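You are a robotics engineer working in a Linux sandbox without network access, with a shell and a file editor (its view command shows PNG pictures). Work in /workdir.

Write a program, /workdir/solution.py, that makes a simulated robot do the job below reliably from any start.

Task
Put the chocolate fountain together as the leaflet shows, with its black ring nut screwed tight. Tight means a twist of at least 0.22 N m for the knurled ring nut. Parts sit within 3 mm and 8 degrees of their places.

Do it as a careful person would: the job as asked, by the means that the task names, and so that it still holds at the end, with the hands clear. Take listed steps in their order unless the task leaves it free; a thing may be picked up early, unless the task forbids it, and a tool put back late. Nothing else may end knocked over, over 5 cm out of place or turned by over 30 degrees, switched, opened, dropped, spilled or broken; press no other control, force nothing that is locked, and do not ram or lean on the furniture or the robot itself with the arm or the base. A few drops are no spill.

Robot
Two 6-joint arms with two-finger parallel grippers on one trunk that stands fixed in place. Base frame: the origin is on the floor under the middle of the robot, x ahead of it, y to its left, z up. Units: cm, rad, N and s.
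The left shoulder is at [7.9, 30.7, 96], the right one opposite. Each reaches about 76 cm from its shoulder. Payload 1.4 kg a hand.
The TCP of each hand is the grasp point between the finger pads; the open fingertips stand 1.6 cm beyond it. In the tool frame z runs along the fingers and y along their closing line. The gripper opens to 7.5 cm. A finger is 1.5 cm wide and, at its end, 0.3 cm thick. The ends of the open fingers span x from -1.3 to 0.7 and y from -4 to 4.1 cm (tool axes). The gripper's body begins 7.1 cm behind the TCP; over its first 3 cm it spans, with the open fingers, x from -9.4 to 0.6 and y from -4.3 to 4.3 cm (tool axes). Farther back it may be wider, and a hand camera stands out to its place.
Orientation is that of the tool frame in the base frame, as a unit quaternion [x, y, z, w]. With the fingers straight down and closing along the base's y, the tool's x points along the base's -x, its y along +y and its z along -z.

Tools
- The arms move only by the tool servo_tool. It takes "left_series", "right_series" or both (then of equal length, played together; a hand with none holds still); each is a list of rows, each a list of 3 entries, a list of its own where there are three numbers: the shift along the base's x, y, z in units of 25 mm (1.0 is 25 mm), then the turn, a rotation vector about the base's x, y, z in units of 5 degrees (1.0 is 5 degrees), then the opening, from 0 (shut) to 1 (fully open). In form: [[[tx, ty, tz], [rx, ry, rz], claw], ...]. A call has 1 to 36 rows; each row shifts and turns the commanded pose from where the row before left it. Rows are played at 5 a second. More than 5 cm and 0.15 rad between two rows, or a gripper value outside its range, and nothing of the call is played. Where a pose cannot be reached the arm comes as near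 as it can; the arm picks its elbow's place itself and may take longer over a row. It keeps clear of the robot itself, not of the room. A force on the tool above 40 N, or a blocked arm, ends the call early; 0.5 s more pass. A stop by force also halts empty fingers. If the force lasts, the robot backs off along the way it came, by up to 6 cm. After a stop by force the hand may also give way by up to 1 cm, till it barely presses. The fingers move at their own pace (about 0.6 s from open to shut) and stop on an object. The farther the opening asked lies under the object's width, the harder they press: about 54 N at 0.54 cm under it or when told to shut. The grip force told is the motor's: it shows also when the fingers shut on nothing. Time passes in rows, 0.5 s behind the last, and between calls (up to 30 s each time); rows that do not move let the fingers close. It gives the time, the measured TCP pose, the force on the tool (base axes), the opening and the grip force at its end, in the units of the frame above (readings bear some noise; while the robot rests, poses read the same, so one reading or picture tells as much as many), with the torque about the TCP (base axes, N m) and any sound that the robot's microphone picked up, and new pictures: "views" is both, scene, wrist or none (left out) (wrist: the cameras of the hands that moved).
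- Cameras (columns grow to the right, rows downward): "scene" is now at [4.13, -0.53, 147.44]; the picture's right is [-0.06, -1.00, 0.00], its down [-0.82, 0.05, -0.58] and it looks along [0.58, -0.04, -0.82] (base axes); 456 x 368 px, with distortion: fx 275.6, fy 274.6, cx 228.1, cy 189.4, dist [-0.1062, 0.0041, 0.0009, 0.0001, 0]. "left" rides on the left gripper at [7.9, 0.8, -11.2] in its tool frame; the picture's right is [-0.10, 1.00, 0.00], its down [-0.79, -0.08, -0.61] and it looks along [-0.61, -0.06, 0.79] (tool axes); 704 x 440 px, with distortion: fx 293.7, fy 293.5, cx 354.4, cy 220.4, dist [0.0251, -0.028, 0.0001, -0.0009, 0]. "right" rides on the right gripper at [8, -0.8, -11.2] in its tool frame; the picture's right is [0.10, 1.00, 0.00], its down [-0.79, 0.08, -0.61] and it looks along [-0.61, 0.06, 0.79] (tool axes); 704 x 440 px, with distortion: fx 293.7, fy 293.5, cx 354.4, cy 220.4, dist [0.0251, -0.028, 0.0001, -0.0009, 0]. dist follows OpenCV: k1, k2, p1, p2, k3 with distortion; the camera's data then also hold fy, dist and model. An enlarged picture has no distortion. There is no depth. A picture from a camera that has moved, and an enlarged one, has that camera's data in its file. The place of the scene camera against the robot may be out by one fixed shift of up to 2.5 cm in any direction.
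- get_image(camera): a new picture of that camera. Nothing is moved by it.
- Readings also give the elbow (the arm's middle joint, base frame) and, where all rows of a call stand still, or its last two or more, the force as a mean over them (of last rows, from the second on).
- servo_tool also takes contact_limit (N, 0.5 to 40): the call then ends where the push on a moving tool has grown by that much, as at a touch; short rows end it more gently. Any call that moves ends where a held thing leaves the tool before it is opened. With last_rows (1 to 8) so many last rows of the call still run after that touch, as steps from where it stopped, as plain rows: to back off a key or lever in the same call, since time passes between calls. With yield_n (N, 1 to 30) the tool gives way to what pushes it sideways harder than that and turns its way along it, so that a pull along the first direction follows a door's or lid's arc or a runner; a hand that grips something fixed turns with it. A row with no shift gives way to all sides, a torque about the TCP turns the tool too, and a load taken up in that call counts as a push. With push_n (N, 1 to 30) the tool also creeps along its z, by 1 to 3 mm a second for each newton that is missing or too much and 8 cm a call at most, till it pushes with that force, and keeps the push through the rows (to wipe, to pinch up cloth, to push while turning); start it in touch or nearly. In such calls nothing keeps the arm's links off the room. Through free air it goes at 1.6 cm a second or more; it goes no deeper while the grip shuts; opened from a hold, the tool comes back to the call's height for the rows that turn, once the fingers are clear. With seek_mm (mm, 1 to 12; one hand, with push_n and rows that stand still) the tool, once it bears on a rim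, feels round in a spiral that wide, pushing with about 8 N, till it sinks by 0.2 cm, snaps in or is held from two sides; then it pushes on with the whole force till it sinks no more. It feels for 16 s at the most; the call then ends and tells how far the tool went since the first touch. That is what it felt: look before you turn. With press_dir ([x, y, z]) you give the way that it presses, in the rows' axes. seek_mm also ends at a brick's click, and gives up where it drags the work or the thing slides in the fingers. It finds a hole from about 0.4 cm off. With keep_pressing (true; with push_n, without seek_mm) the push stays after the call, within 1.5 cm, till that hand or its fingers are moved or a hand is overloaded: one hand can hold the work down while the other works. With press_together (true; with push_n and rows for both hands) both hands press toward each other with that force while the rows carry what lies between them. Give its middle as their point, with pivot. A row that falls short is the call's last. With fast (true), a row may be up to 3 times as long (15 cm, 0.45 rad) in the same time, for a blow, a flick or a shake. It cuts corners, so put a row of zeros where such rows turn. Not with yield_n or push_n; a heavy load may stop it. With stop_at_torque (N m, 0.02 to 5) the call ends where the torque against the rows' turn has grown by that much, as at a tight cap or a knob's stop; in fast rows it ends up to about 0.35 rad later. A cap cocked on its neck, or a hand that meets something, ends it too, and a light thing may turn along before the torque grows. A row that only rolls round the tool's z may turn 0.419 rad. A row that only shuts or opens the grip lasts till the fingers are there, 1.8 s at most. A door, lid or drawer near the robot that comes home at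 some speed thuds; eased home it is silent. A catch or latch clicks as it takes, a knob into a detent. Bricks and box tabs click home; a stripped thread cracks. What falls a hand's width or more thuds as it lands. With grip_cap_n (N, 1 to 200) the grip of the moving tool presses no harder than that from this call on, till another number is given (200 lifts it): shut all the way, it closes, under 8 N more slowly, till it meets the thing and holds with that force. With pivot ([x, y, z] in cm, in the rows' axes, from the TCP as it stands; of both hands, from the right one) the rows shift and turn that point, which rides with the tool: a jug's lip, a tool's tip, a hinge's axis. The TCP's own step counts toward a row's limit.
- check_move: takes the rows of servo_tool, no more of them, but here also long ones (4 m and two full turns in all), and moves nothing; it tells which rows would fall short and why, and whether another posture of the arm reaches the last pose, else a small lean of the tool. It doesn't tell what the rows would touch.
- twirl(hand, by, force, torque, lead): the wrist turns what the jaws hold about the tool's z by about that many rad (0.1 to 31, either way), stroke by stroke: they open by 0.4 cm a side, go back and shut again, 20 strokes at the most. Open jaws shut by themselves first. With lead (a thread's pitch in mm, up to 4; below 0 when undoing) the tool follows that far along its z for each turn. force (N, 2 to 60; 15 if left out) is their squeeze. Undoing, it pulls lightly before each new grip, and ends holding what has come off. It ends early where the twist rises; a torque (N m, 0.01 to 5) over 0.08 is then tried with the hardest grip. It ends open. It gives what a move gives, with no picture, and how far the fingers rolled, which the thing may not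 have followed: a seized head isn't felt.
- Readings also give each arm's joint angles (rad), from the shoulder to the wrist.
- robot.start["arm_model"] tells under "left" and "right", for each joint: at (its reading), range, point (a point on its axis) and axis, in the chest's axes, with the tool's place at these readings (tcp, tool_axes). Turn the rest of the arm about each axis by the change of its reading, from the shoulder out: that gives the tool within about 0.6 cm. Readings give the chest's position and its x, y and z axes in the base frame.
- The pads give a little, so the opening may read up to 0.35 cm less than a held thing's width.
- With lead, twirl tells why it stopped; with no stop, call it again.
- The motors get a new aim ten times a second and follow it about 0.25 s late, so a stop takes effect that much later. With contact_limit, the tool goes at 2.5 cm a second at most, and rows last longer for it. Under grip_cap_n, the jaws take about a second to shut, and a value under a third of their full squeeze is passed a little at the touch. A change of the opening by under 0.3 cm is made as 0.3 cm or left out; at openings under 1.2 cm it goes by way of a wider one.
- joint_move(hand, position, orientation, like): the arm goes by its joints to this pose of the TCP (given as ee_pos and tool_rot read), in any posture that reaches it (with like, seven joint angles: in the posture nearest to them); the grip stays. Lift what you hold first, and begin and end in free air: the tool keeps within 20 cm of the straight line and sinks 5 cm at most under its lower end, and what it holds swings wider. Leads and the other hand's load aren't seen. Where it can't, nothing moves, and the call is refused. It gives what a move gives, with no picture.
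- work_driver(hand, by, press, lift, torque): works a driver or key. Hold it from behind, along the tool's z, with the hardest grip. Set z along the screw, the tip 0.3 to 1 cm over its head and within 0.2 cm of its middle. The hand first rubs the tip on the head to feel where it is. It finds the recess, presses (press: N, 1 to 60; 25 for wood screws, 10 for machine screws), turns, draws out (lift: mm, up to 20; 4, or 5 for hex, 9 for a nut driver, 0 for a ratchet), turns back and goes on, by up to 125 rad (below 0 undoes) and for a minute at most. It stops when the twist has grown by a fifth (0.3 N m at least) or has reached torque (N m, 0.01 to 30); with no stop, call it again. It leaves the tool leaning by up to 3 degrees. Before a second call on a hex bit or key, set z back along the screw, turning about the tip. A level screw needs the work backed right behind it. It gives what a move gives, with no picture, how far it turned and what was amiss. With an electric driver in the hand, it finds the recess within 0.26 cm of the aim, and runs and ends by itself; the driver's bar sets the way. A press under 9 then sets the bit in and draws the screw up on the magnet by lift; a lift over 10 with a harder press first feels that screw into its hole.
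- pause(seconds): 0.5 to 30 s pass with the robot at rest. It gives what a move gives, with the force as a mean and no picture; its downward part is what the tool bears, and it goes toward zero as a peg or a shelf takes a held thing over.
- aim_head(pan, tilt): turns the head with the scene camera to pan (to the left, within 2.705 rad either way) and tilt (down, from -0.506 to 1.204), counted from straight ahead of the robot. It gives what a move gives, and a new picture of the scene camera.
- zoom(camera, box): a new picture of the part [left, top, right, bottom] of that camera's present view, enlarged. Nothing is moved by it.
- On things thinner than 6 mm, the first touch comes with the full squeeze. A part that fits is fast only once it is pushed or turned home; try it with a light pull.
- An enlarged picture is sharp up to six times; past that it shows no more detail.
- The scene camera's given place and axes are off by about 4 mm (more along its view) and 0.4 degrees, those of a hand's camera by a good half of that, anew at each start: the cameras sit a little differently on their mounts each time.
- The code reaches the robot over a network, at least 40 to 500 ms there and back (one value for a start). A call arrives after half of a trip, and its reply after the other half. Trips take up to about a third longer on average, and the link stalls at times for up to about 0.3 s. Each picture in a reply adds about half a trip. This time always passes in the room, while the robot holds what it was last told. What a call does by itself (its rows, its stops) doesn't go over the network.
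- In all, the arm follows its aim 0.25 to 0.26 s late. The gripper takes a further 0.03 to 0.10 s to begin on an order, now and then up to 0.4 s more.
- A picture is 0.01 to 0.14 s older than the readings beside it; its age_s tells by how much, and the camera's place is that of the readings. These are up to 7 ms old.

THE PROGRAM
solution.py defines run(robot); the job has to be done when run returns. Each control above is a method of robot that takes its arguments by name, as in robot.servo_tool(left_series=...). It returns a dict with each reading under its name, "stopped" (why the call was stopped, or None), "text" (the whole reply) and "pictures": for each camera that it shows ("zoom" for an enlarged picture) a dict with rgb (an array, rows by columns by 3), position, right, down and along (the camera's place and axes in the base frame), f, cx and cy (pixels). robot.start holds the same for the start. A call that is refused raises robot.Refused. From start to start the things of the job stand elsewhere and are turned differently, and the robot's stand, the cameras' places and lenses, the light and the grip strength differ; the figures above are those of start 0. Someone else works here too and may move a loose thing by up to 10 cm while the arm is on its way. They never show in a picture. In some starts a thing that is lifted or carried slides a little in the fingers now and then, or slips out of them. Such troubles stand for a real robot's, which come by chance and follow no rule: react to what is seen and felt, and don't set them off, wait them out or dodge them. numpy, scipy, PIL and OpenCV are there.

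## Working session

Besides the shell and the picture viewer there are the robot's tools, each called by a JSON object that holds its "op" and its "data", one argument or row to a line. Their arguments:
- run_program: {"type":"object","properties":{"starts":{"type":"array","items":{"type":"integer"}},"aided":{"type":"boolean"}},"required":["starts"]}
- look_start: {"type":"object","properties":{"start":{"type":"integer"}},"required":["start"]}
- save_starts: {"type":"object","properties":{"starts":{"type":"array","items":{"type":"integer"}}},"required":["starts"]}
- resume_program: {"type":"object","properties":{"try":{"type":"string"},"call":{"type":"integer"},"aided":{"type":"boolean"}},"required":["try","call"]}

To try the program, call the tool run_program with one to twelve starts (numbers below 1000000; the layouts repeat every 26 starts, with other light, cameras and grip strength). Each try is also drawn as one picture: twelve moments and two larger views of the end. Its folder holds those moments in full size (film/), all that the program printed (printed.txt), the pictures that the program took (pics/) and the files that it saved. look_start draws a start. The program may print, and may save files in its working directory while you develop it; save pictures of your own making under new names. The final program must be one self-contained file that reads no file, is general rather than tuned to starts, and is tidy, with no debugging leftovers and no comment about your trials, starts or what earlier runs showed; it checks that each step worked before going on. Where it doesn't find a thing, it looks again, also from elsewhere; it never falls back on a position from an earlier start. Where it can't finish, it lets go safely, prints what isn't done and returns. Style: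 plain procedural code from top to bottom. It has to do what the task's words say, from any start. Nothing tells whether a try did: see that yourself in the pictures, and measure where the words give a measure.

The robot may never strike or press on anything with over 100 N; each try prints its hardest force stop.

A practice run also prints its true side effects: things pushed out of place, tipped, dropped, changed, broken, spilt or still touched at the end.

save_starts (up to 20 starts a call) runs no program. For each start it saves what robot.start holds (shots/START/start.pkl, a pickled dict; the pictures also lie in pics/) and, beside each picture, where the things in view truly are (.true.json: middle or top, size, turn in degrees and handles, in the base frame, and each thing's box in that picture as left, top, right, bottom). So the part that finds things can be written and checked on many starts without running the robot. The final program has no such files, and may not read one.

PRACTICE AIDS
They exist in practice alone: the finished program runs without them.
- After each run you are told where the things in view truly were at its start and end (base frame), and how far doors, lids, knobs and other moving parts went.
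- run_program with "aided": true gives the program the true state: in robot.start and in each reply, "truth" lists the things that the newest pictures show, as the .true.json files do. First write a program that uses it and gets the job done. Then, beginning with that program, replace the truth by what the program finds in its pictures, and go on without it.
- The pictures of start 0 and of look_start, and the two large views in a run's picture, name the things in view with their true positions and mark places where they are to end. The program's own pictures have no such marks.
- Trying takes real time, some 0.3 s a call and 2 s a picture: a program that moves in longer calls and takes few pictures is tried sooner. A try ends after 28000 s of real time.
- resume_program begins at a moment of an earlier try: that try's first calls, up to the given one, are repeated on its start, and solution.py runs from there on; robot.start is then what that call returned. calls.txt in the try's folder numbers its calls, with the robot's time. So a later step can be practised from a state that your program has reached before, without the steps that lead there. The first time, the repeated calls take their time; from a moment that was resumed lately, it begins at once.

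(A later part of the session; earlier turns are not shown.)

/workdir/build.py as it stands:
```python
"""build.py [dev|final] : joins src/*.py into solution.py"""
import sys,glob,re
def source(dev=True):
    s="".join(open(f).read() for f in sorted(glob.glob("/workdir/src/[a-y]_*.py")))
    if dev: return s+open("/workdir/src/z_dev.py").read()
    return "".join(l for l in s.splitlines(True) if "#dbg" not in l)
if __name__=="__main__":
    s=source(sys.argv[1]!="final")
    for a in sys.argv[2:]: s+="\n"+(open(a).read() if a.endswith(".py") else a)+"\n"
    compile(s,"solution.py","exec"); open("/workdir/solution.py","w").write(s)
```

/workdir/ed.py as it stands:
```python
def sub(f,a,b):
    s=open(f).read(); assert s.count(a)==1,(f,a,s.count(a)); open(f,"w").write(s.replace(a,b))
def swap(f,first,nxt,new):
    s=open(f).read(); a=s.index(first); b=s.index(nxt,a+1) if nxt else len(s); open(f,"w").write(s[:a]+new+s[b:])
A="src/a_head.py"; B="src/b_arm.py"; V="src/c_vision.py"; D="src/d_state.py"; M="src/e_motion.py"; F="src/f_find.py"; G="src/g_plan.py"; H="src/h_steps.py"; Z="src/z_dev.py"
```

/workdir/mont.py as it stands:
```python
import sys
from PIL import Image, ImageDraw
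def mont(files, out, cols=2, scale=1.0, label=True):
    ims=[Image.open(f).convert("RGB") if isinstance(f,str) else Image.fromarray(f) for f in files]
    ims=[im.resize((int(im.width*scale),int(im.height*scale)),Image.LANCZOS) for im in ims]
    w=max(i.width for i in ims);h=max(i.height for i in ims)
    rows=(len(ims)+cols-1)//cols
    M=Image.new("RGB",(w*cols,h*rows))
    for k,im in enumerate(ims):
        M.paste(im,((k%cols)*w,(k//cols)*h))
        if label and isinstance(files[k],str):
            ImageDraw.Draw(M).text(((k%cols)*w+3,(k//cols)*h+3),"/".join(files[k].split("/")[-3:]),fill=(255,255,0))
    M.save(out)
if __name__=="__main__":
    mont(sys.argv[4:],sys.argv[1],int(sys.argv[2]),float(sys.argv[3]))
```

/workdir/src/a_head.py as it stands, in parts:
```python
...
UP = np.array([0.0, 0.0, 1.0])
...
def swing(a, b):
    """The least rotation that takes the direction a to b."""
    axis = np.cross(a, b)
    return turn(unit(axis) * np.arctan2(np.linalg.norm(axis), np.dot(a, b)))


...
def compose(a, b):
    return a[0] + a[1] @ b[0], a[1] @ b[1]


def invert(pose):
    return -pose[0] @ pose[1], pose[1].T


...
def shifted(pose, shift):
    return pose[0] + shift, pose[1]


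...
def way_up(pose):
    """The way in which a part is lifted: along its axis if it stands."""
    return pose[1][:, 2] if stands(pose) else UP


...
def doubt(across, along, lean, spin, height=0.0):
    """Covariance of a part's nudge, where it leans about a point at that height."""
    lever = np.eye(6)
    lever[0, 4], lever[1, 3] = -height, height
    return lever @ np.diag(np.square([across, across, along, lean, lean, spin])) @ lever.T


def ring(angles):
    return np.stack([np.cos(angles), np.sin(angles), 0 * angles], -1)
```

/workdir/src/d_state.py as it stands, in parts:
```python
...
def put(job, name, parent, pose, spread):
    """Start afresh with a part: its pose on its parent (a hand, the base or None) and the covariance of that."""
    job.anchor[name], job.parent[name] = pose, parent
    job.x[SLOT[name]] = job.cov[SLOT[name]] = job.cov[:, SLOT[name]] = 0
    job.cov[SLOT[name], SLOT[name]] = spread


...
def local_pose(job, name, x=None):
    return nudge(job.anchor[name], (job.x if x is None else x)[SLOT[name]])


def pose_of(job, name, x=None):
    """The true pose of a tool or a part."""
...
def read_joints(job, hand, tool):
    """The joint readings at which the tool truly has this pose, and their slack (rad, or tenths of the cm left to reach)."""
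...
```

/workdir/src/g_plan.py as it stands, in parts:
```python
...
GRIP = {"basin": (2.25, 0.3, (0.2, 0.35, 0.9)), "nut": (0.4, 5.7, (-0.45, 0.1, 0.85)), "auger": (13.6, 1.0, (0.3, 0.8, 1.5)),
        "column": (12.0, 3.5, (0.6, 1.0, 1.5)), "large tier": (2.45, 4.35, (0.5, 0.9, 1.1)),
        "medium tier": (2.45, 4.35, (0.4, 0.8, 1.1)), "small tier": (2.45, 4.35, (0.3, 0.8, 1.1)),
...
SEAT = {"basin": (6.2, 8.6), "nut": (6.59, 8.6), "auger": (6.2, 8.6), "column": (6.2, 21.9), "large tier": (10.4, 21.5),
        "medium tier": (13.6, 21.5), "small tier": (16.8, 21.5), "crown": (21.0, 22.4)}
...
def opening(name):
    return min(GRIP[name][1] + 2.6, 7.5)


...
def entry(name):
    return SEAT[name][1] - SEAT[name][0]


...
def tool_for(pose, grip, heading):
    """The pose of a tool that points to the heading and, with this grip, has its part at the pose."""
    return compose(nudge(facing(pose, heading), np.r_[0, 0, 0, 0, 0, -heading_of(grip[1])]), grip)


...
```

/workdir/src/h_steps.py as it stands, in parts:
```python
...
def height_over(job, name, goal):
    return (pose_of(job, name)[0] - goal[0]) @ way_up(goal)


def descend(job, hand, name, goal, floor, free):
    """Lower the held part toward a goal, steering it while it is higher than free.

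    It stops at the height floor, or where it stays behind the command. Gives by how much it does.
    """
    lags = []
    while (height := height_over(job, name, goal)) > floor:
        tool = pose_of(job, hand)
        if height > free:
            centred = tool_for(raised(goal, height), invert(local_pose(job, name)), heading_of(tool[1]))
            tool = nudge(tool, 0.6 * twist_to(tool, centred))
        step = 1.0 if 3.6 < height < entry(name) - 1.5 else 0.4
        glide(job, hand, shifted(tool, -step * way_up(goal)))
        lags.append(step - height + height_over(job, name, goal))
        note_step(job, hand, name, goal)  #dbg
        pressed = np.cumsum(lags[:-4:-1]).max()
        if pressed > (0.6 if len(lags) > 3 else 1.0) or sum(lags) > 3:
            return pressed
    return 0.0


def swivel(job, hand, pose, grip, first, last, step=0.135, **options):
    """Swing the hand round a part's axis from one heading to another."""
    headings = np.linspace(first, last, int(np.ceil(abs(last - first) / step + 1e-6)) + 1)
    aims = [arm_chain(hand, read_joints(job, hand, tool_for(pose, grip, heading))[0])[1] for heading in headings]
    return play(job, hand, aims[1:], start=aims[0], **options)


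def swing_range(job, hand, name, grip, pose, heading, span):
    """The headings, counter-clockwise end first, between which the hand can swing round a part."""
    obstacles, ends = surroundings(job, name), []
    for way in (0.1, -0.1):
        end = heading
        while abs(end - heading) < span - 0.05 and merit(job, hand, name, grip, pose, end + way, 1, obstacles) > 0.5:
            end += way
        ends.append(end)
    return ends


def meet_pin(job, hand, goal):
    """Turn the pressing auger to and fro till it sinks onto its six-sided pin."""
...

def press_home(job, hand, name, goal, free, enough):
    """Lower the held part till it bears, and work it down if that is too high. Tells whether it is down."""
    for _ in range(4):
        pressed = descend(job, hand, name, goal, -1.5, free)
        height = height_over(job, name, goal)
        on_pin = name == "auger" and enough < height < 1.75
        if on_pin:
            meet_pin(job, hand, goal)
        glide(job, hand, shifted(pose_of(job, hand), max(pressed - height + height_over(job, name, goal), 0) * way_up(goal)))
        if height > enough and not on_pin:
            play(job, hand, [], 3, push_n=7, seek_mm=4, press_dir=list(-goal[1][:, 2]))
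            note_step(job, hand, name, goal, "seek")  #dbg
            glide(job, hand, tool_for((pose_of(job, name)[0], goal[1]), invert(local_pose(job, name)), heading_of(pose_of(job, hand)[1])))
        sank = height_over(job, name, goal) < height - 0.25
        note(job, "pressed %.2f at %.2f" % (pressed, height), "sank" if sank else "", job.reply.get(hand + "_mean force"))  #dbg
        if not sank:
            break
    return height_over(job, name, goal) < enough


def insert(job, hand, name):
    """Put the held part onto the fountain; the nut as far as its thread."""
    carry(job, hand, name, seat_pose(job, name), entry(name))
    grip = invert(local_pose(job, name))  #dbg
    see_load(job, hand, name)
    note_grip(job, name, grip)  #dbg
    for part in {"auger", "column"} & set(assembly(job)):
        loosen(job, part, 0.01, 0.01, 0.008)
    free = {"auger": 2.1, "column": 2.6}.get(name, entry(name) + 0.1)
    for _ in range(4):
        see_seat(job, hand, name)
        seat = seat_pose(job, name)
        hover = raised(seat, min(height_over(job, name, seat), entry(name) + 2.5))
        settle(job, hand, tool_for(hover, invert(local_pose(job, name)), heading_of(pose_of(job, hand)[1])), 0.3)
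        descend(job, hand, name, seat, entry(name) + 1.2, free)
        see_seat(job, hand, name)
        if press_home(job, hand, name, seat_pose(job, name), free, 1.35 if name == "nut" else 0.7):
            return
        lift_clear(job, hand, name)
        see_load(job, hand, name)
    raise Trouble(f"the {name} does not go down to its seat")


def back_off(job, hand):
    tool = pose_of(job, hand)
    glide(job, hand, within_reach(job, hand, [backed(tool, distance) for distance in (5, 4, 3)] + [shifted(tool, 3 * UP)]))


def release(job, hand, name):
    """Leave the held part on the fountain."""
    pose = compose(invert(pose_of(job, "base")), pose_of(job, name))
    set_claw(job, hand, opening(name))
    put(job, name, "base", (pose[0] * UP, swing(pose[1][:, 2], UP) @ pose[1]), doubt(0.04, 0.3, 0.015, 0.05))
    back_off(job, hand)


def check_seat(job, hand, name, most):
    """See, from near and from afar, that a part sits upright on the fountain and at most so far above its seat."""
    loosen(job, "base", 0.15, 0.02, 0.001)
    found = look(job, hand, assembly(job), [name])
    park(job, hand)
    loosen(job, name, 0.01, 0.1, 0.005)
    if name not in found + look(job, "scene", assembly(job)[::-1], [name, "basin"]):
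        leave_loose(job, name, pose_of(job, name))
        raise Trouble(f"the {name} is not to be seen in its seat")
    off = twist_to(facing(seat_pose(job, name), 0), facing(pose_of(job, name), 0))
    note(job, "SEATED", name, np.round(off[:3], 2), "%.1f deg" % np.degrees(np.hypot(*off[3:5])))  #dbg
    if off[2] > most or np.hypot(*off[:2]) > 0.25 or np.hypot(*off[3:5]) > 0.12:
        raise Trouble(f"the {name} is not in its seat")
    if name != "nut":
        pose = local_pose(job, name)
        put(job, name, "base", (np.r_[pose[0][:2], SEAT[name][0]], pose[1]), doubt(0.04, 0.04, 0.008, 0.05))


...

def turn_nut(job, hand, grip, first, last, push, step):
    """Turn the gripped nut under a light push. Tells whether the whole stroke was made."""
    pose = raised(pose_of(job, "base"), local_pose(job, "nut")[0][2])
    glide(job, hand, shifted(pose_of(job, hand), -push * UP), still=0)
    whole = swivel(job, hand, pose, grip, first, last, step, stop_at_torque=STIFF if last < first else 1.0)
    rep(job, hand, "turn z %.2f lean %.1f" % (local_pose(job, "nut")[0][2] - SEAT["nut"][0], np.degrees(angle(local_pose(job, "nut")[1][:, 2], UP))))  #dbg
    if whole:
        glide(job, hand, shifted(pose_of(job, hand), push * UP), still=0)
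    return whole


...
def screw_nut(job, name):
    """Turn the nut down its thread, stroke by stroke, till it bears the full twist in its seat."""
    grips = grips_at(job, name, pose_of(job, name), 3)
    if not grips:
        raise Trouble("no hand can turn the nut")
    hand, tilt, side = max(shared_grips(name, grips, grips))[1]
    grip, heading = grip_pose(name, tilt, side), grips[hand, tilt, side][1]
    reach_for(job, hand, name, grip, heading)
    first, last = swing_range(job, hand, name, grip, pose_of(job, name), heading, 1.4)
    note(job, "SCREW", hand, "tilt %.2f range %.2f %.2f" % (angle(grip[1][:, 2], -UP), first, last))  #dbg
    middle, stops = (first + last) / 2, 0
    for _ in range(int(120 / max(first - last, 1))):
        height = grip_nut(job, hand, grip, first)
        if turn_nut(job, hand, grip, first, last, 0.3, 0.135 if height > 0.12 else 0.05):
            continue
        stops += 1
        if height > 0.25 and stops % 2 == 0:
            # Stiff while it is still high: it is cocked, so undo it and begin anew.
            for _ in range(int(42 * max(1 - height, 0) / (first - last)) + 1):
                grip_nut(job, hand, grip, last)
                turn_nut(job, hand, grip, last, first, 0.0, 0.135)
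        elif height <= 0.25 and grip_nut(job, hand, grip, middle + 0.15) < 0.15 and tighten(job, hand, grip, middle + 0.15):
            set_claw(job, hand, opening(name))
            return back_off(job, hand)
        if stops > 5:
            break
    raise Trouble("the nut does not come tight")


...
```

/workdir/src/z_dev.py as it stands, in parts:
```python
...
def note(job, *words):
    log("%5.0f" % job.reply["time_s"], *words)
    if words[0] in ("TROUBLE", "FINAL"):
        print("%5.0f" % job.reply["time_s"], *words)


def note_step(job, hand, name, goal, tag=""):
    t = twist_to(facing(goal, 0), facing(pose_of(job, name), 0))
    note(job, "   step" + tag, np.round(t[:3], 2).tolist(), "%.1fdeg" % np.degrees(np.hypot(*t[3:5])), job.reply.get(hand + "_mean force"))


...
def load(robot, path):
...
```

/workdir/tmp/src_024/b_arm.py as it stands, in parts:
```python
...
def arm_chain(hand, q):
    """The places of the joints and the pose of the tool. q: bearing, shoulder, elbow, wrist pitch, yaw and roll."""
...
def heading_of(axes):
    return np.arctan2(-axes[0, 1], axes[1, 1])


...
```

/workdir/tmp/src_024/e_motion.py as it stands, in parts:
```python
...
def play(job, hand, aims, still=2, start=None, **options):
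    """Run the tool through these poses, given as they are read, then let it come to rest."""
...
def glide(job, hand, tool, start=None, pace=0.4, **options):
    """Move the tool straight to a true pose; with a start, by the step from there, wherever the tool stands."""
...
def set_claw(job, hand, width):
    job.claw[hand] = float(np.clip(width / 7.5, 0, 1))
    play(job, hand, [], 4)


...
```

```bash
cd /workdir && cat > /tmp/edit4.py <<'EOF'
exec(open("ed.py").read())
sub(G,'"column": (12.0, 3.5,','"column": (10.0, 3.5,')
sub(H,'step = 1.0 if 3.6 < height < entry(name) - 1.5 else 0.4','step = 0.8 if 3.6 < height < entry(name) - 1.5 else 0.4')
swap(H,'def swivel(','def swing_range','''def swivel(job, hand, pose, grip, first, last, step=0.135, shift=0.0, **options):
    """Swing the hand round a part's axis from one heading to another, while that axis moves by the shift."""
    shares = np.linspace(0, 1, int(np.ceil(abs(last - first) / step + 1e-6)) + 1)
    tools = [tool_for(shifted(pose, share * shift), grip, first + share * (last - first)) for share in shares]
    aims = [arm_chain(hand, read_joints(job, hand, tool)[0])[1] for tool in tools]
    return play(job, hand, aims[1:], start=aims[0], **options)


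''')
swap(H,'def press_home(','def insert(','''def wiggle(job, hand):
    """Circle the pressing hand ever wider, so that a caught edge slips free."""
    spiral = np.linspace(0.15, 0.5, 18)[:, None] * ring(np.arange(18) * np.pi / 4)
    play(job, hand, [shifted(job.read[hand], shift) for shift in spiral] + [job.read[hand]])


def press_home(job, hand, name, goal, free, enough):
    """Lower the held part till it bears, and work it down while it is higher than enough. Tells whether it is down."""
    for _ in range(8):
        pressed = descend(job, hand, name, goal, -1.5, free)
        height = height_over(job, name, goal)
        if name == "auger" and enough < height < 1.75:
            meet_pin(job, hand, goal)
        elif name != "nut" and height > enough:
            wiggle(job, hand)
            note_step(job, hand, name, goal, "wiggle")  #dbg
        glide(job, hand, shifted(pose_of(job, hand), max(pressed - height + height_over(job, name, goal), 0) * way_up(goal)))
        if name == "nut" and height > enough:
            play(job, hand, [], 3, push_n=7, seek_mm=4, press_dir=list(-goal[1][:, 2]))
            note_step(job, hand, name, goal, "seek")  #dbg
            level = pose_of(job, name)[0], goal[1]
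            glide(job, hand, tool_for(level, invert(local_pose(job, name)), heading_of(pose_of(job, hand)[1])))
        sank = height_over(job, name, goal) < height - 0.25
        note(job, "pressed %.2f at %.2f" % (pressed, height), "sank" if sank else "", job.reply.get(hand + "_mean force"))  #dbg
        if not sank:
            break
    return height_over(job, name, goal) < enough


''')
sub(H,'''    free = {"auger": 2.1, "column": 2.6}.get(name, entry(name) + 0.1)
''','''    free = {"auger": 2.1, "column": 2.6}.get(name, entry(name) + 0.1)
    enough = {"nut": 1.35, "column": 2.7}.get(name, 0.7)  # the column slides into the neck by itself
''')
sub(H,'free, 1.35 if name == "nut" else 0.7):','free, enough):')
swap(H,'def release(','def check_seat','''def release(job, hand, name):
    """Leave the held part on the fountain."""
    pose = compose(invert(pose_of(job, "base")), pose_of(job, name))
    fall = max(pose[0][2] - SEAT[name][0], 0) * (name == "column")
    set_claw(job, hand, opening(name))
    put(job, name, "base", ((pose[0][2] - 0.8 * fall) * UP, swing(pose[1][:, 2], UP) @ pose[1]), doubt(0.04, 0.3 + 0.3 * fall, 0.015, 0.05))
    back_off(job, hand)


''')
sub(H,'def turn_nut(job, hand, grip, first, last, push, step):','def turn_nut(job, hand, grip, first, last, push, step, shift=0.0):')
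sub(H,'first, last, step, stop_at_torque','first, last, step, shift, stop_at_torque')
sub(H,'''    middle, stops = (first + last) / 2, 0
''','''    middle, stops, home = (first + last) / 2, 0, None
''')
sub(H,'''        if turn_nut(job, hand, grip, first, last, 0.3, 0.135 if height > 0.12 else 0.05):
''','''        # Every stroke ends at the same readings, so that the arm's errors do not walk the base away.
        home = job.read[hand][0] if home is None else home
        shift = np.clip(home - job.read[hand][0], -0.6, 0.6) * (1, 1, 0)
        note(job, "shift", np.round(shift[:2], 2))  #dbg
        if turn_nut(job, hand, grip, first, last, 0.3, 0.135 if height > 0.12 else 0.05, shift):
''')
EOF
python /tmp/edit4.py && cat > rs.py <<'EOF'
"""rs.py RUNDIR K : call number at which job_K was saved"""
import sys,re
d="runs/"+sys.argv[1]
for K in sys.argv[2:]:
    import pickle
    t=pickle.load(open(d+"/job_%s.pkl"%K,"rb"))["reply"]["time_s"]
    calls=[l.split() for l in open(d+"/calls.txt") if l[0].isdigit()]
    print(sys.argv[1],K,t,[c[0] for c in calls if abs(float(c[1])-t)<0.06 and c[3]!="zoom"])
EOF
for s in 10 33 5 28; do python rs.py 025_start$s 6; done; python rs.py 025_start33 8
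cat > e11.py <<'EOF'
def pick_job(robot, run, K):
    import glob
    best = min(glob.glob("/workdir/runs/%s_start*/job_%d.pkl" % (run, K)), key=lambda p: abs(pickle.load(open(p, "rb"))["reply"]["time_s"] - robot.start["time_s"])
               + np.linalg.norm(np.array(pickle.load(open(p, "rb"))["reply"]["left_ee_pos"]) - robot.start["left_ee_pos"]))
    print(best)
    return load(robot, best)
EOF
python build.py dev e11.py 'def run(robot):
    job = pick_job(robot, "025", 6)
    persist(job, mount, "column")'
```

```text
025_start10 6 571.7 ['361']
025_start33 6 676.6 ['342']
025_start5 6 532.2 ['336']
025_start28 6 572.6 ['326']
025_start33 8 233.8 ['138']
```

{"op": "resume_program", "data": {
  "try": "runs/025_start10",
  "call": 361,
  "aided": true
}}

```text
start 10: the program ran to its end; ended at 900 s after 223 calls; force stops 0; side effects: none; picture: runs/026_start10/film.png
truly, at the start (base frame, cm): fountain base middle [50.9, 17.5, 78.3], turned -14.0 degrees; fountain basin middle [55.0, 54.4, 76.7], turned -175.0 degrees; fountain auger middle [51.7, -18.2, 82.8], turned -90.0 degrees; fountain column middle [72.2, -20.7, 82.1], turned -91.0 degrees; large fountain tier middle [64.6, -2.4, 76.9], turned 47.0 degrees; medium fountain tier middle [38.9, -6.2, 77.1], turned -91.0 degrees; small fountain tier middle [35.5, -19.1, 77.1], turned 93.0 degrees; fountain crown middle [40.4, 43.6, 76.6], turned -144.0 degrees; knurled ring nut middle [57.2, 37.5, 75.8], turned 82.0 degrees; green peg board middle [50.2, -10.7, 75.3], turned -90.0 degrees; green draining board middle [51.2, 47.0, 74.5], turned -85.0 degrees
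truly, at the end (base frame, cm): fountain base middle [50.9, 17.5, 78.3], turned -15.0 degrees; fountain basin middle [51.0, 17.7, 81.9], turned 143.0 degrees; fountain auger middle [50.9, 17.8, 88.0], turned -20.0 degrees; fountain column middle [50.9, 17.8, 88.3], turned -41.0 degrees; large fountain tier middle [64.6, -2.4, 76.9], turned 47.0 degrees; medium fountain tier middle [38.9, -6.2, 77.1], turned -91.0 degrees; small fountain tier middle [35.5, -19.1, 77.1], turned 93.0 degrees; fountain crown middle [40.4, 43.6, 76.6], turned -144.0 degrees; knurled ring nut middle [50.9, 17.8, 81.4], turned 64.0 degrees
/workdir/runs/025_start10/job_6.pkl
column: the column does not go down to its seat
  764 TROUBLE
```

{"op": "resume_program", "data": {
  "try": "runs/025_start33",
  "call": 342,
  "aided": true
}}

```text
start 33: the program ran to its end; ended at 792 s after 65 calls; force stops 0; side effects: none; picture: runs/027_start33/film.png
truly, at the start (base frame, cm): fountain base middle [50.3, 20.3, 78.3], turned -14.0 degrees; fountain basin middle [59.5, 47.0, 76.7], turned -169.0 degrees; fountain auger middle [56.1, -13.1, 82.8], turned -87.0 degrees; fountain column middle [64.6, -12.7, 83.1], turned -87.0 degrees; large fountain tier middle [66.2, -0.9, 77.1], turned -150.0 degrees; medium fountain tier middle [40.1, 2.3, 77.0], turned -119.0 degrees; small fountain tier middle [41.1, -11.1, 77.1], turned 101.0 degrees; fountain crown middle [39.7, 61.5, 76.1], turned 50.0 degrees; knurled ring nut middle [41.2, 40.1, 75.8], turned -50.0 degrees; green draining board middle [54.1, 48.6, 74.5], turned -83.0 degrees; green peg board middle [54.3, -5.7, 75.3], turned -87.0 degrees
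truly, at the end (base frame, cm): fountain base middle [49.5, 23.3, 78.3], turned -43.0 degrees; fountain basin middle [49.7, 23.6, 81.9], turned 121.0 degrees; fountain auger middle [49.7, 23.5, 88.0], turned -42.0 degrees; fountain column middle [49.6, 23.5, 88.3], turned -39.0 degrees; large fountain tier middle [66.2, -0.9, 77.1], turned -150.0 degrees; medium fountain tier middle [40.0, 2.3, 77.0], turned -119.0 degrees; small fountain tier middle [41.1, -11.1, 77.1], turned 101.0 degrees; fountain crown middle [39.7, 61.5, 76.1], turned 50.0 degrees; knurled ring nut middle [49.7, 23.5, 81.4], turned -110.0 degrees
/workdir/runs/025_start33/job_6.pkl
```

{"op": "resume_program", "data": {
  "try": "runs/025_start5",
  "call": 336,
  "aided": true
}}

```text
start 5: the program ran to its end; ended at 624 s after 69 calls; force stops 0; side effects: none; picture: runs/028_start5/film.png
truly, at the start (base frame, cm): fountain base middle [36.4, 16.0, 78.3], turned 84.0 degrees; fountain basin middle [46.9, 46.3, 76.7], turned -11.0 degrees; fountain auger middle [42.6, -20.0, 82.8], turned -90.0 degrees; fountain column middle [59.0, -7.0, 82.1], turned 106.0 degrees; large fountain tier middle [48.6, -7.5, 77.1], turned -90.0 degrees; medium fountain tier middle [28.9, 0.7, 76.8], turned 78.0 degrees; small fountain tier middle [33.5, -23.2, 77.1], turned -78.0 degrees; fountain crown middle [24.8, 49.8, 76.2], turned 84.0 degrees; knurled ring nut middle [27.4, 36.2, 75.7], turned -172.0 degrees; green peg board middle [41.1, -12.5, 75.3], turned -90.0 degrees; green draining board middle [42.2, 42.7, 74.5], turned -84.0 degrees
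truly, at the end (base frame, cm): fountain base middle [36.3, 16.1, 78.3], turned 84.0 degrees; fountain basin middle [36.0, 16.1, 81.9], turned -55.0 degrees; fountain auger middle [36.0, 16.1, 88.0], turned -40.0 degrees; fountain column middle [36.1, 16.2, 88.3], turned 129.0 degrees; large fountain tier middle [48.6, -7.5, 77.1], turned -90.0 degrees; medium fountain tier middle [28.9, 0.7, 76.8], turned 78.0 degrees; small fountain tier middle [33.5, -23.2, 77.1], turned -78.0 degrees; fountain crown middle [24.7, 49.7, 76.1], turned 86.0 degrees; knurled ring nut middle [36.0, 16.1, 81.4], turned 152.0 degrees; green draining board middle [42.2, 42.7, 74.5], turned -84.0 degrees
/workdir/runs/025_start5/job_6.pkl
```

```bash
cd /workdir && for d in $(ls -d runs/* | tail -3); do echo == $d; awk '/TAKE column/{f=1} f{print}' $d/log.txt | grep "colum\|step\|pressed\|in hand" | awk '/step /{n++; if(n%8) next} {print}' | cut -c1-100; done
```

```text
== runs/026_start10
  572 TAKE column right tilt 1.35 heading 0.15 [ 73.6 -20.   75.3]
  580 look 7 r: colum s0.49 n242 odd1.6 d1.13 0.3deg 
  583 look 8 r: colum s0.53 n231 odd1.9 d0.61 1.2deg 
  587 look 9 r: colum s0.46 n247 odd0.8 d0.16 0.2deg 
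  593 look 10 r: colum s0.40 n184 odd0.0 d0.78 0.9deg REJECTED
  593 look 11 r: colum s0.29 n201 odd4.1 d1.79 5.6deg 
  593 in hand [ 0.41 -0.85  0.05] [-1.4 -5.3  0.1]
  601 look 12 r: colum s0.19 n232 odd0.0 d1.01 2.7deg REJECTED
  601 look 13 r: colum s0.22 n198 odd0.0 d1.20 5.1deg REJECTED
  601 look 14 s: colum s0.42 n53 odd1.4 d0.75 1.2deg 
  601 in hand [-0.   -0.   -0.36] [-0.9  0.6 -0. ]
           colum s0.41 n42 odd0.5 d0.08 0.2deg 
  601 look 16 r: colum s0.23 n211 odd0.0 d1.56 3.0deg REJECTED
           colum s0.45 n40 odd0.8 d0.12 0.4deg 
  611 look 18 r: colum s0.25 n205 odd0.0 d1.06 1.7deg REJECTED
  617    step [0.04, -0.08, 15.32] 0.2deg [0.32, 0.29, 0.25]
  630    stepwiggle [0.31, 0.42, 11.7] 1.5deg [1.36, 1.49, 1.3]
  631 pressed 0.75 at 11.67  [-1.26, -1.15, -1.37]
  634 look 19 r: colum s0.28 n207 odd0.0 d0.83 2.4deg REJECTED
  634 look 20 r: colum s0.22 n187 odd0.0 d2.28 14.6deg REJECTED
  634 look 21 s: colum s0.48 n64 odd0.4 d0.36 0.6deg 
           colum s0.49 n40 odd0.4 d0.02 0.1deg 
  634 look 23 r: colum s0.20 n222 odd0.0 d2.17 0.6deg REJECTED
           colum s0.47 n40 odd0.6 d0.02 0.1deg 
  634 look 25 r: colum s0.22 n215 odd0.0 d1.84 1.0deg REJECTED
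  640    step [-0.11, -0.05, 16.24] 0.7deg [2.56, 2.2, -0.2]
  650    stepwiggle [0.1, 0.08, 14.68] 0.2deg [2.49, 2.6, -0.47]
  651 pressed 0.78 at 15.39 sank [0.63, 0.85, -0.78]
  656    step [0.01, 0.01, 13.32] 0.6deg [-0.39, -0.72, 0.68]
  660    stepwiggle [-0.04, -0.05, 12.26] 0.2deg [2.38, 2.66, -0.41]
  662 pressed 0.94 at 13.32 sank [1.41, 1.12, -0.83]
  669    stepwiggle [0.26, 0.35, 11.81] 1.2deg [2.37, 2.57, 1.01]
  670 pressed 1.12 at 11.79  [0.07, 0.49, -2.15]
  672 look 26 r: colum s0.25 n224 odd0.0 d2.07 0.8deg REJECTED
  672 look 27 r: colum s0.21 n184 odd0.0 d0.35 2.0deg REJECTED
  672 look 28 s: colum s0.53 n63 odd0.4 d0.14 0.3deg 
           colum s0.50 n40 odd0.6 d0.06 0.3deg 
  672 look 30 r: colum s0.26 n216 odd0.0 d1.98 1.0deg REJECTED
           colum s0.47 n44 odd1.4 d0.16 0.1deg 
  679 look 32 r: colum s0.24 n209 odd0.0 d1.10 1.0deg REJECTED
  685    step [-0.05, 0.04, 15.85] 0.3deg [1.01, 0.96, 0.04]
  690    stepwiggle [0.04, 0.01, 15.26] 0.1deg [3.09, 3.03, -0.28]
  691 pressed 0.65 at 15.85 sank [1.32, 0.9, -0.71]
  701    stepwiggle [0.02, 0.14, 13.91] 0.1deg [2.72, 2.81, -0.45]
  702 pressed 0.64 at 14.27 sank [0.7, 0.79, -1.76]
  709    stepwiggle [-0.06, -0.1, 12.46] 0.4deg [2.39, 2.61, -0.5]
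  710 pressed 1.30 at 13.56 sank [0.63, 0.54, -2.14]
  712    step [-0.05, -0.03, 11.81] 0.3deg [0.15, 0.56, 0.62]
  718    stepwiggle [0.37, 0.43, 11.81] 1.9deg [1.68, 1.96, 1.21]
  720 pressed 1.69 at 11.76  [-1.64, -1.78, -2.45]
  722 look 33 r: colum s0.23 n223 odd0.0 d1.97 0.4deg REJECTED
  722 look 34 r: colum s0.24 n201 odd0.0 d1.89 1.3deg REJECTED
  722 look 35 s: colum s0.56 n64 odd0.6 d0.17 1.5deg 
           colum s0.52 n39 odd0.6 d0.04 0.1deg 
  722 look 37 r: colum s0.26 n212 odd0.0 d1.74 0.9deg REJECTED
           colum s0.48 n41 odd0.4 d0.04 0.2deg 
  728 look 39 r: colum s0.25 n215 odd0.0 d1.93 1.1deg REJECTED
  738    stepwiggle [0.04, 0.06, 15.31] 0.2deg [2.35, 2.46, -0.42]
  740 pressed 0.72 at 15.94 sank [1.26, 1.1, -0.99]
  741    step [-0.14, -0.08, 14.84] 0.4deg [2.65, 2.7, -0.08]
  749    stepwiggle [0.07, 0.16, 13.83] 0.2deg [2.55, 2.71, -0.85]
  750 pressed 0.67 at 14.31 sank [-0.29, -0.6, -1.75]
  760    stepwiggle [0.19, 0.27, 11.61] 0.5deg [1.26, 1.25, 0.71]
  761 pressed 0.63 at 11.53  [-0.32, -0.03, -1.73]
  764 look 40 r: colum s0.21 n203 odd0.0 d0.23 1.2deg REJECTED
  764 look 41 r: colum s0.27 n186 odd0.4 d0.23 1.5deg 
  779 look 43 r: colum s0.24 n201 odd0.0 d0.19 0.2deg REJECTED
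  779 look 44 r: colum s0.27 n179 odd1.6 d0.26 0.3deg 
  779 in hand [-0.22 -0.14 -0.04] [ 0.2  0.1 -0. ]
           colum s0.48 n63 odd1.2 d0.57 0.6deg 
  779 look 46 r: colum s0.27 n201 odd0.0 d0.44 0.5deg REJECTED
  784    step [0.02, 0.01, 18.01] 0.4deg [1.96, 1.62, -0.22]
           colum s0.55 n66 odd0.9 d0.13 0.3deg 
  788 look 48 r: colum s0.31 n199 odd0.7 d0.03 0.3deg 
  795    step [-0.06, -0.0, 16.01] 0.1deg [0.0, 0.16, 0.13]
  804    step [0.02, 0.09, 11.5] 0.5deg [-0.77, -0.83, -0.47]
  814    step [-0.03, 0.01, 5.02] 0.0deg [0.0, -0.2, 0.23]
  821    stepwiggle [0.08, 0.26, 3.07] 0.5deg [3.04, 3.14, -1.38]
  822 pressed 1.14 at 4.48 sank [1.32, 1.62, -0.74]
  830    stepwiggle [0.05, 0.19, 2.65] 0.6deg [3.16, 3.11, -0.96]
  832 pressed 1.01 at 2.88  [0.96, 1.37, -2.97]
  836 look 49 r: colum s0.26 n200 odd0.0 d0.35 0.6deg REJECTED
  836 look 50 r: colum s0.24 n183 odd0.0 d0.36 2.4deg REJECTED
  836 look 51 s: colum s0.58 n109 odd1.1 d0.56 1.6deg 
           colum s0.54 n75 odd0.6 d0.08 0.0deg 
  836 look 53 r: colum s0.23 n204 odd0.0 d0.19 0.4deg REJECTED
           colum s0.59 n76 odd0.9 d0.05 0.3deg 
  841 look 55 r: colum s0.28 n210 odd0.0 d0.38 1.0deg REJECTED
  846    step [-0.05, -0.1, 15.05] 0.2deg [0.9, 1.32, 0.2]
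  854    stepwiggle [0.17, 0.08, 13.75] 0.5deg [2.34, 2.24, -0.83]
  855 pressed 0.63 at 14.47 sank [0.83, 0.95, -0.94]
  865    stepwiggle [0.04, -0.02, 10.61] 0.3deg [3.38, 2.45, -1.05]
  866 pressed 0.77 at 11.17 sank [-0.9, -0.81, -2.0]
  867    step [0.04, 0.01, 10.4] 0.2deg [0.22, 0.34, 0.31]
  876    step [-0.04, -0.05, 4.3] 0.1deg [0.36, 0.33, -0.17]
  885 pressed 0.69 at 2.23  [-1.4, -0.87, -1.49]
  888 look 56 r: colum s0.59 n142 odd4.3 d1.54 1.7deg 
           colum s0.64 n185 odd1.5 d0.18 0.5deg 
  900 SEATED column [0.02 0.   0.17] 0.4 deg
== runs/027_start33
  677 TAKE column left tilt 1.35 heading -0.62 [ 66.  -12.6  75.7]
  691 look 7 l: colum s0.55 n241 odd1.9 d1.18 1.3deg 
  695 look 8 l: colum s0.60 n243 odd2.2 d0.94 0.6deg 
  699 look 9 l: colum s0.59 n250 odd1.9 d0.48 0.5deg 
  705 look 10 l: colum s0.48 n177 odd0.9 d0.47 2.4deg 
  705 in hand [-0.02 -0.1   0.07] [0.1 2.3 0. ]
  712 look 11 l: colum s0.45 n176 odd1.4 d0.37 0.6deg 
  712 in hand [-0.05  0.04 -0.11] [-0.4 -0.4 -0. ]
  712 look 13 l: colum s0.48 n171 odd0.9 d0.27 0.1deg 
  724 look 15 l: colum s0.48 n170 odd1.0 d0.21 0.2deg 
  730    step [0.0, 0.02, 15.48] 0.2deg [0.09, -0.35, 0.14]
  742    step [0.04, 0.14, 10.84] 0.2deg [-0.27, -0.38, 0.26]
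  754    step [0.4, 0.21, 5.37] 1.2deg [-2.79, 0.91, 4.16]
  760    stepwiggle [0.15, 0.11, 4.03] 0.5deg [2.25, 0.16, -1.64]
  761 pressed 0.96 at 5.37 sank [1.2, 0.62, -0.93]
  771    stepwiggle [-0.03, 0.17, 2.07] 0.6deg [2.06, 0.25, -1.89]
  772 pressed 1.07 at 3.08 sank [1.4, 0.46, -1.4]
  780 pressed 1.04 at 1.81  [0.71, 0.81, -2.2]
  784 look 16 l: colum s0.39 n127 odd3.0 d1.28 1.5deg 
           colum s0.58 n187 odd2.0 d0.13 1.5deg 
  792 SEATED column [0.01 0.02 0.07] 0.1 deg
== runs/028_start5
  532 TAKE column right tilt 1.08 heading 0.42 [58.7 -6.4 74.8]
  540 look 7 r: colum s0.50 n253 odd0.9 d0.33 0.2deg 
  543 look 8 r: colum s0.46 n233 odd0.7 d0.29 0.1deg 
  546 look 9 r: colum s0.58 n242 odd1.2 d0.27 0.4deg 
  554 look 10 r: colum s0.56 n150 odd0.9 d0.30 0.7deg 
  554 in hand [ 0.13  0.04 -0.06] [-0.8 -0.1  0. ]
  561 look 11 r: colum s0.47 n157 odd0.8 d0.23 0.2deg 
  561 in hand [ 0.04  0.02 -0.06] [-0.   0.1 -0. ]
           colum s0.24 n35 odd0.0 d0.97 1.0deg REJECTED
  561 look 13 r: colum s0.46 n152 odd0.6 d0.17 0.0deg 
  569 look 15 r: colum s0.46 n157 odd0.5 d0.12 0.1deg 
  575    step [-0.0, 0.07, 15.25] 0.1deg [0.96, 1.97, 0.5]
  584    step [0.06, -0.01, 10.5] 0.3deg [0.28, 1.44, -0.03]
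  594    step [-0.04, 0.02, 4.12] 0.1deg [0.24, 0.32, 0.1]
  603    step [0.11, 0.01, 0.67] 0.4deg [0.32, 0.42, 0.25]
  609 pressed 0.97 at 0.04  [-0.81, -0.98, -1.29]
  612 look 16 r: colum s0.43 n229 odd0.6 d0.29 0.4deg 
           colum s0.63 n195 odd2.0 d0.20 0.6deg 
  624 SEATED column [0.05 0.03 0.16] 0.1 deg
```

```bash
cd /workdir && python mont.py tmp/m.png 3 0.6 runs/026_start10/dbg/{009,010,011,012,016,017,018,048,056}.jpg
```

```text
(no output)
```

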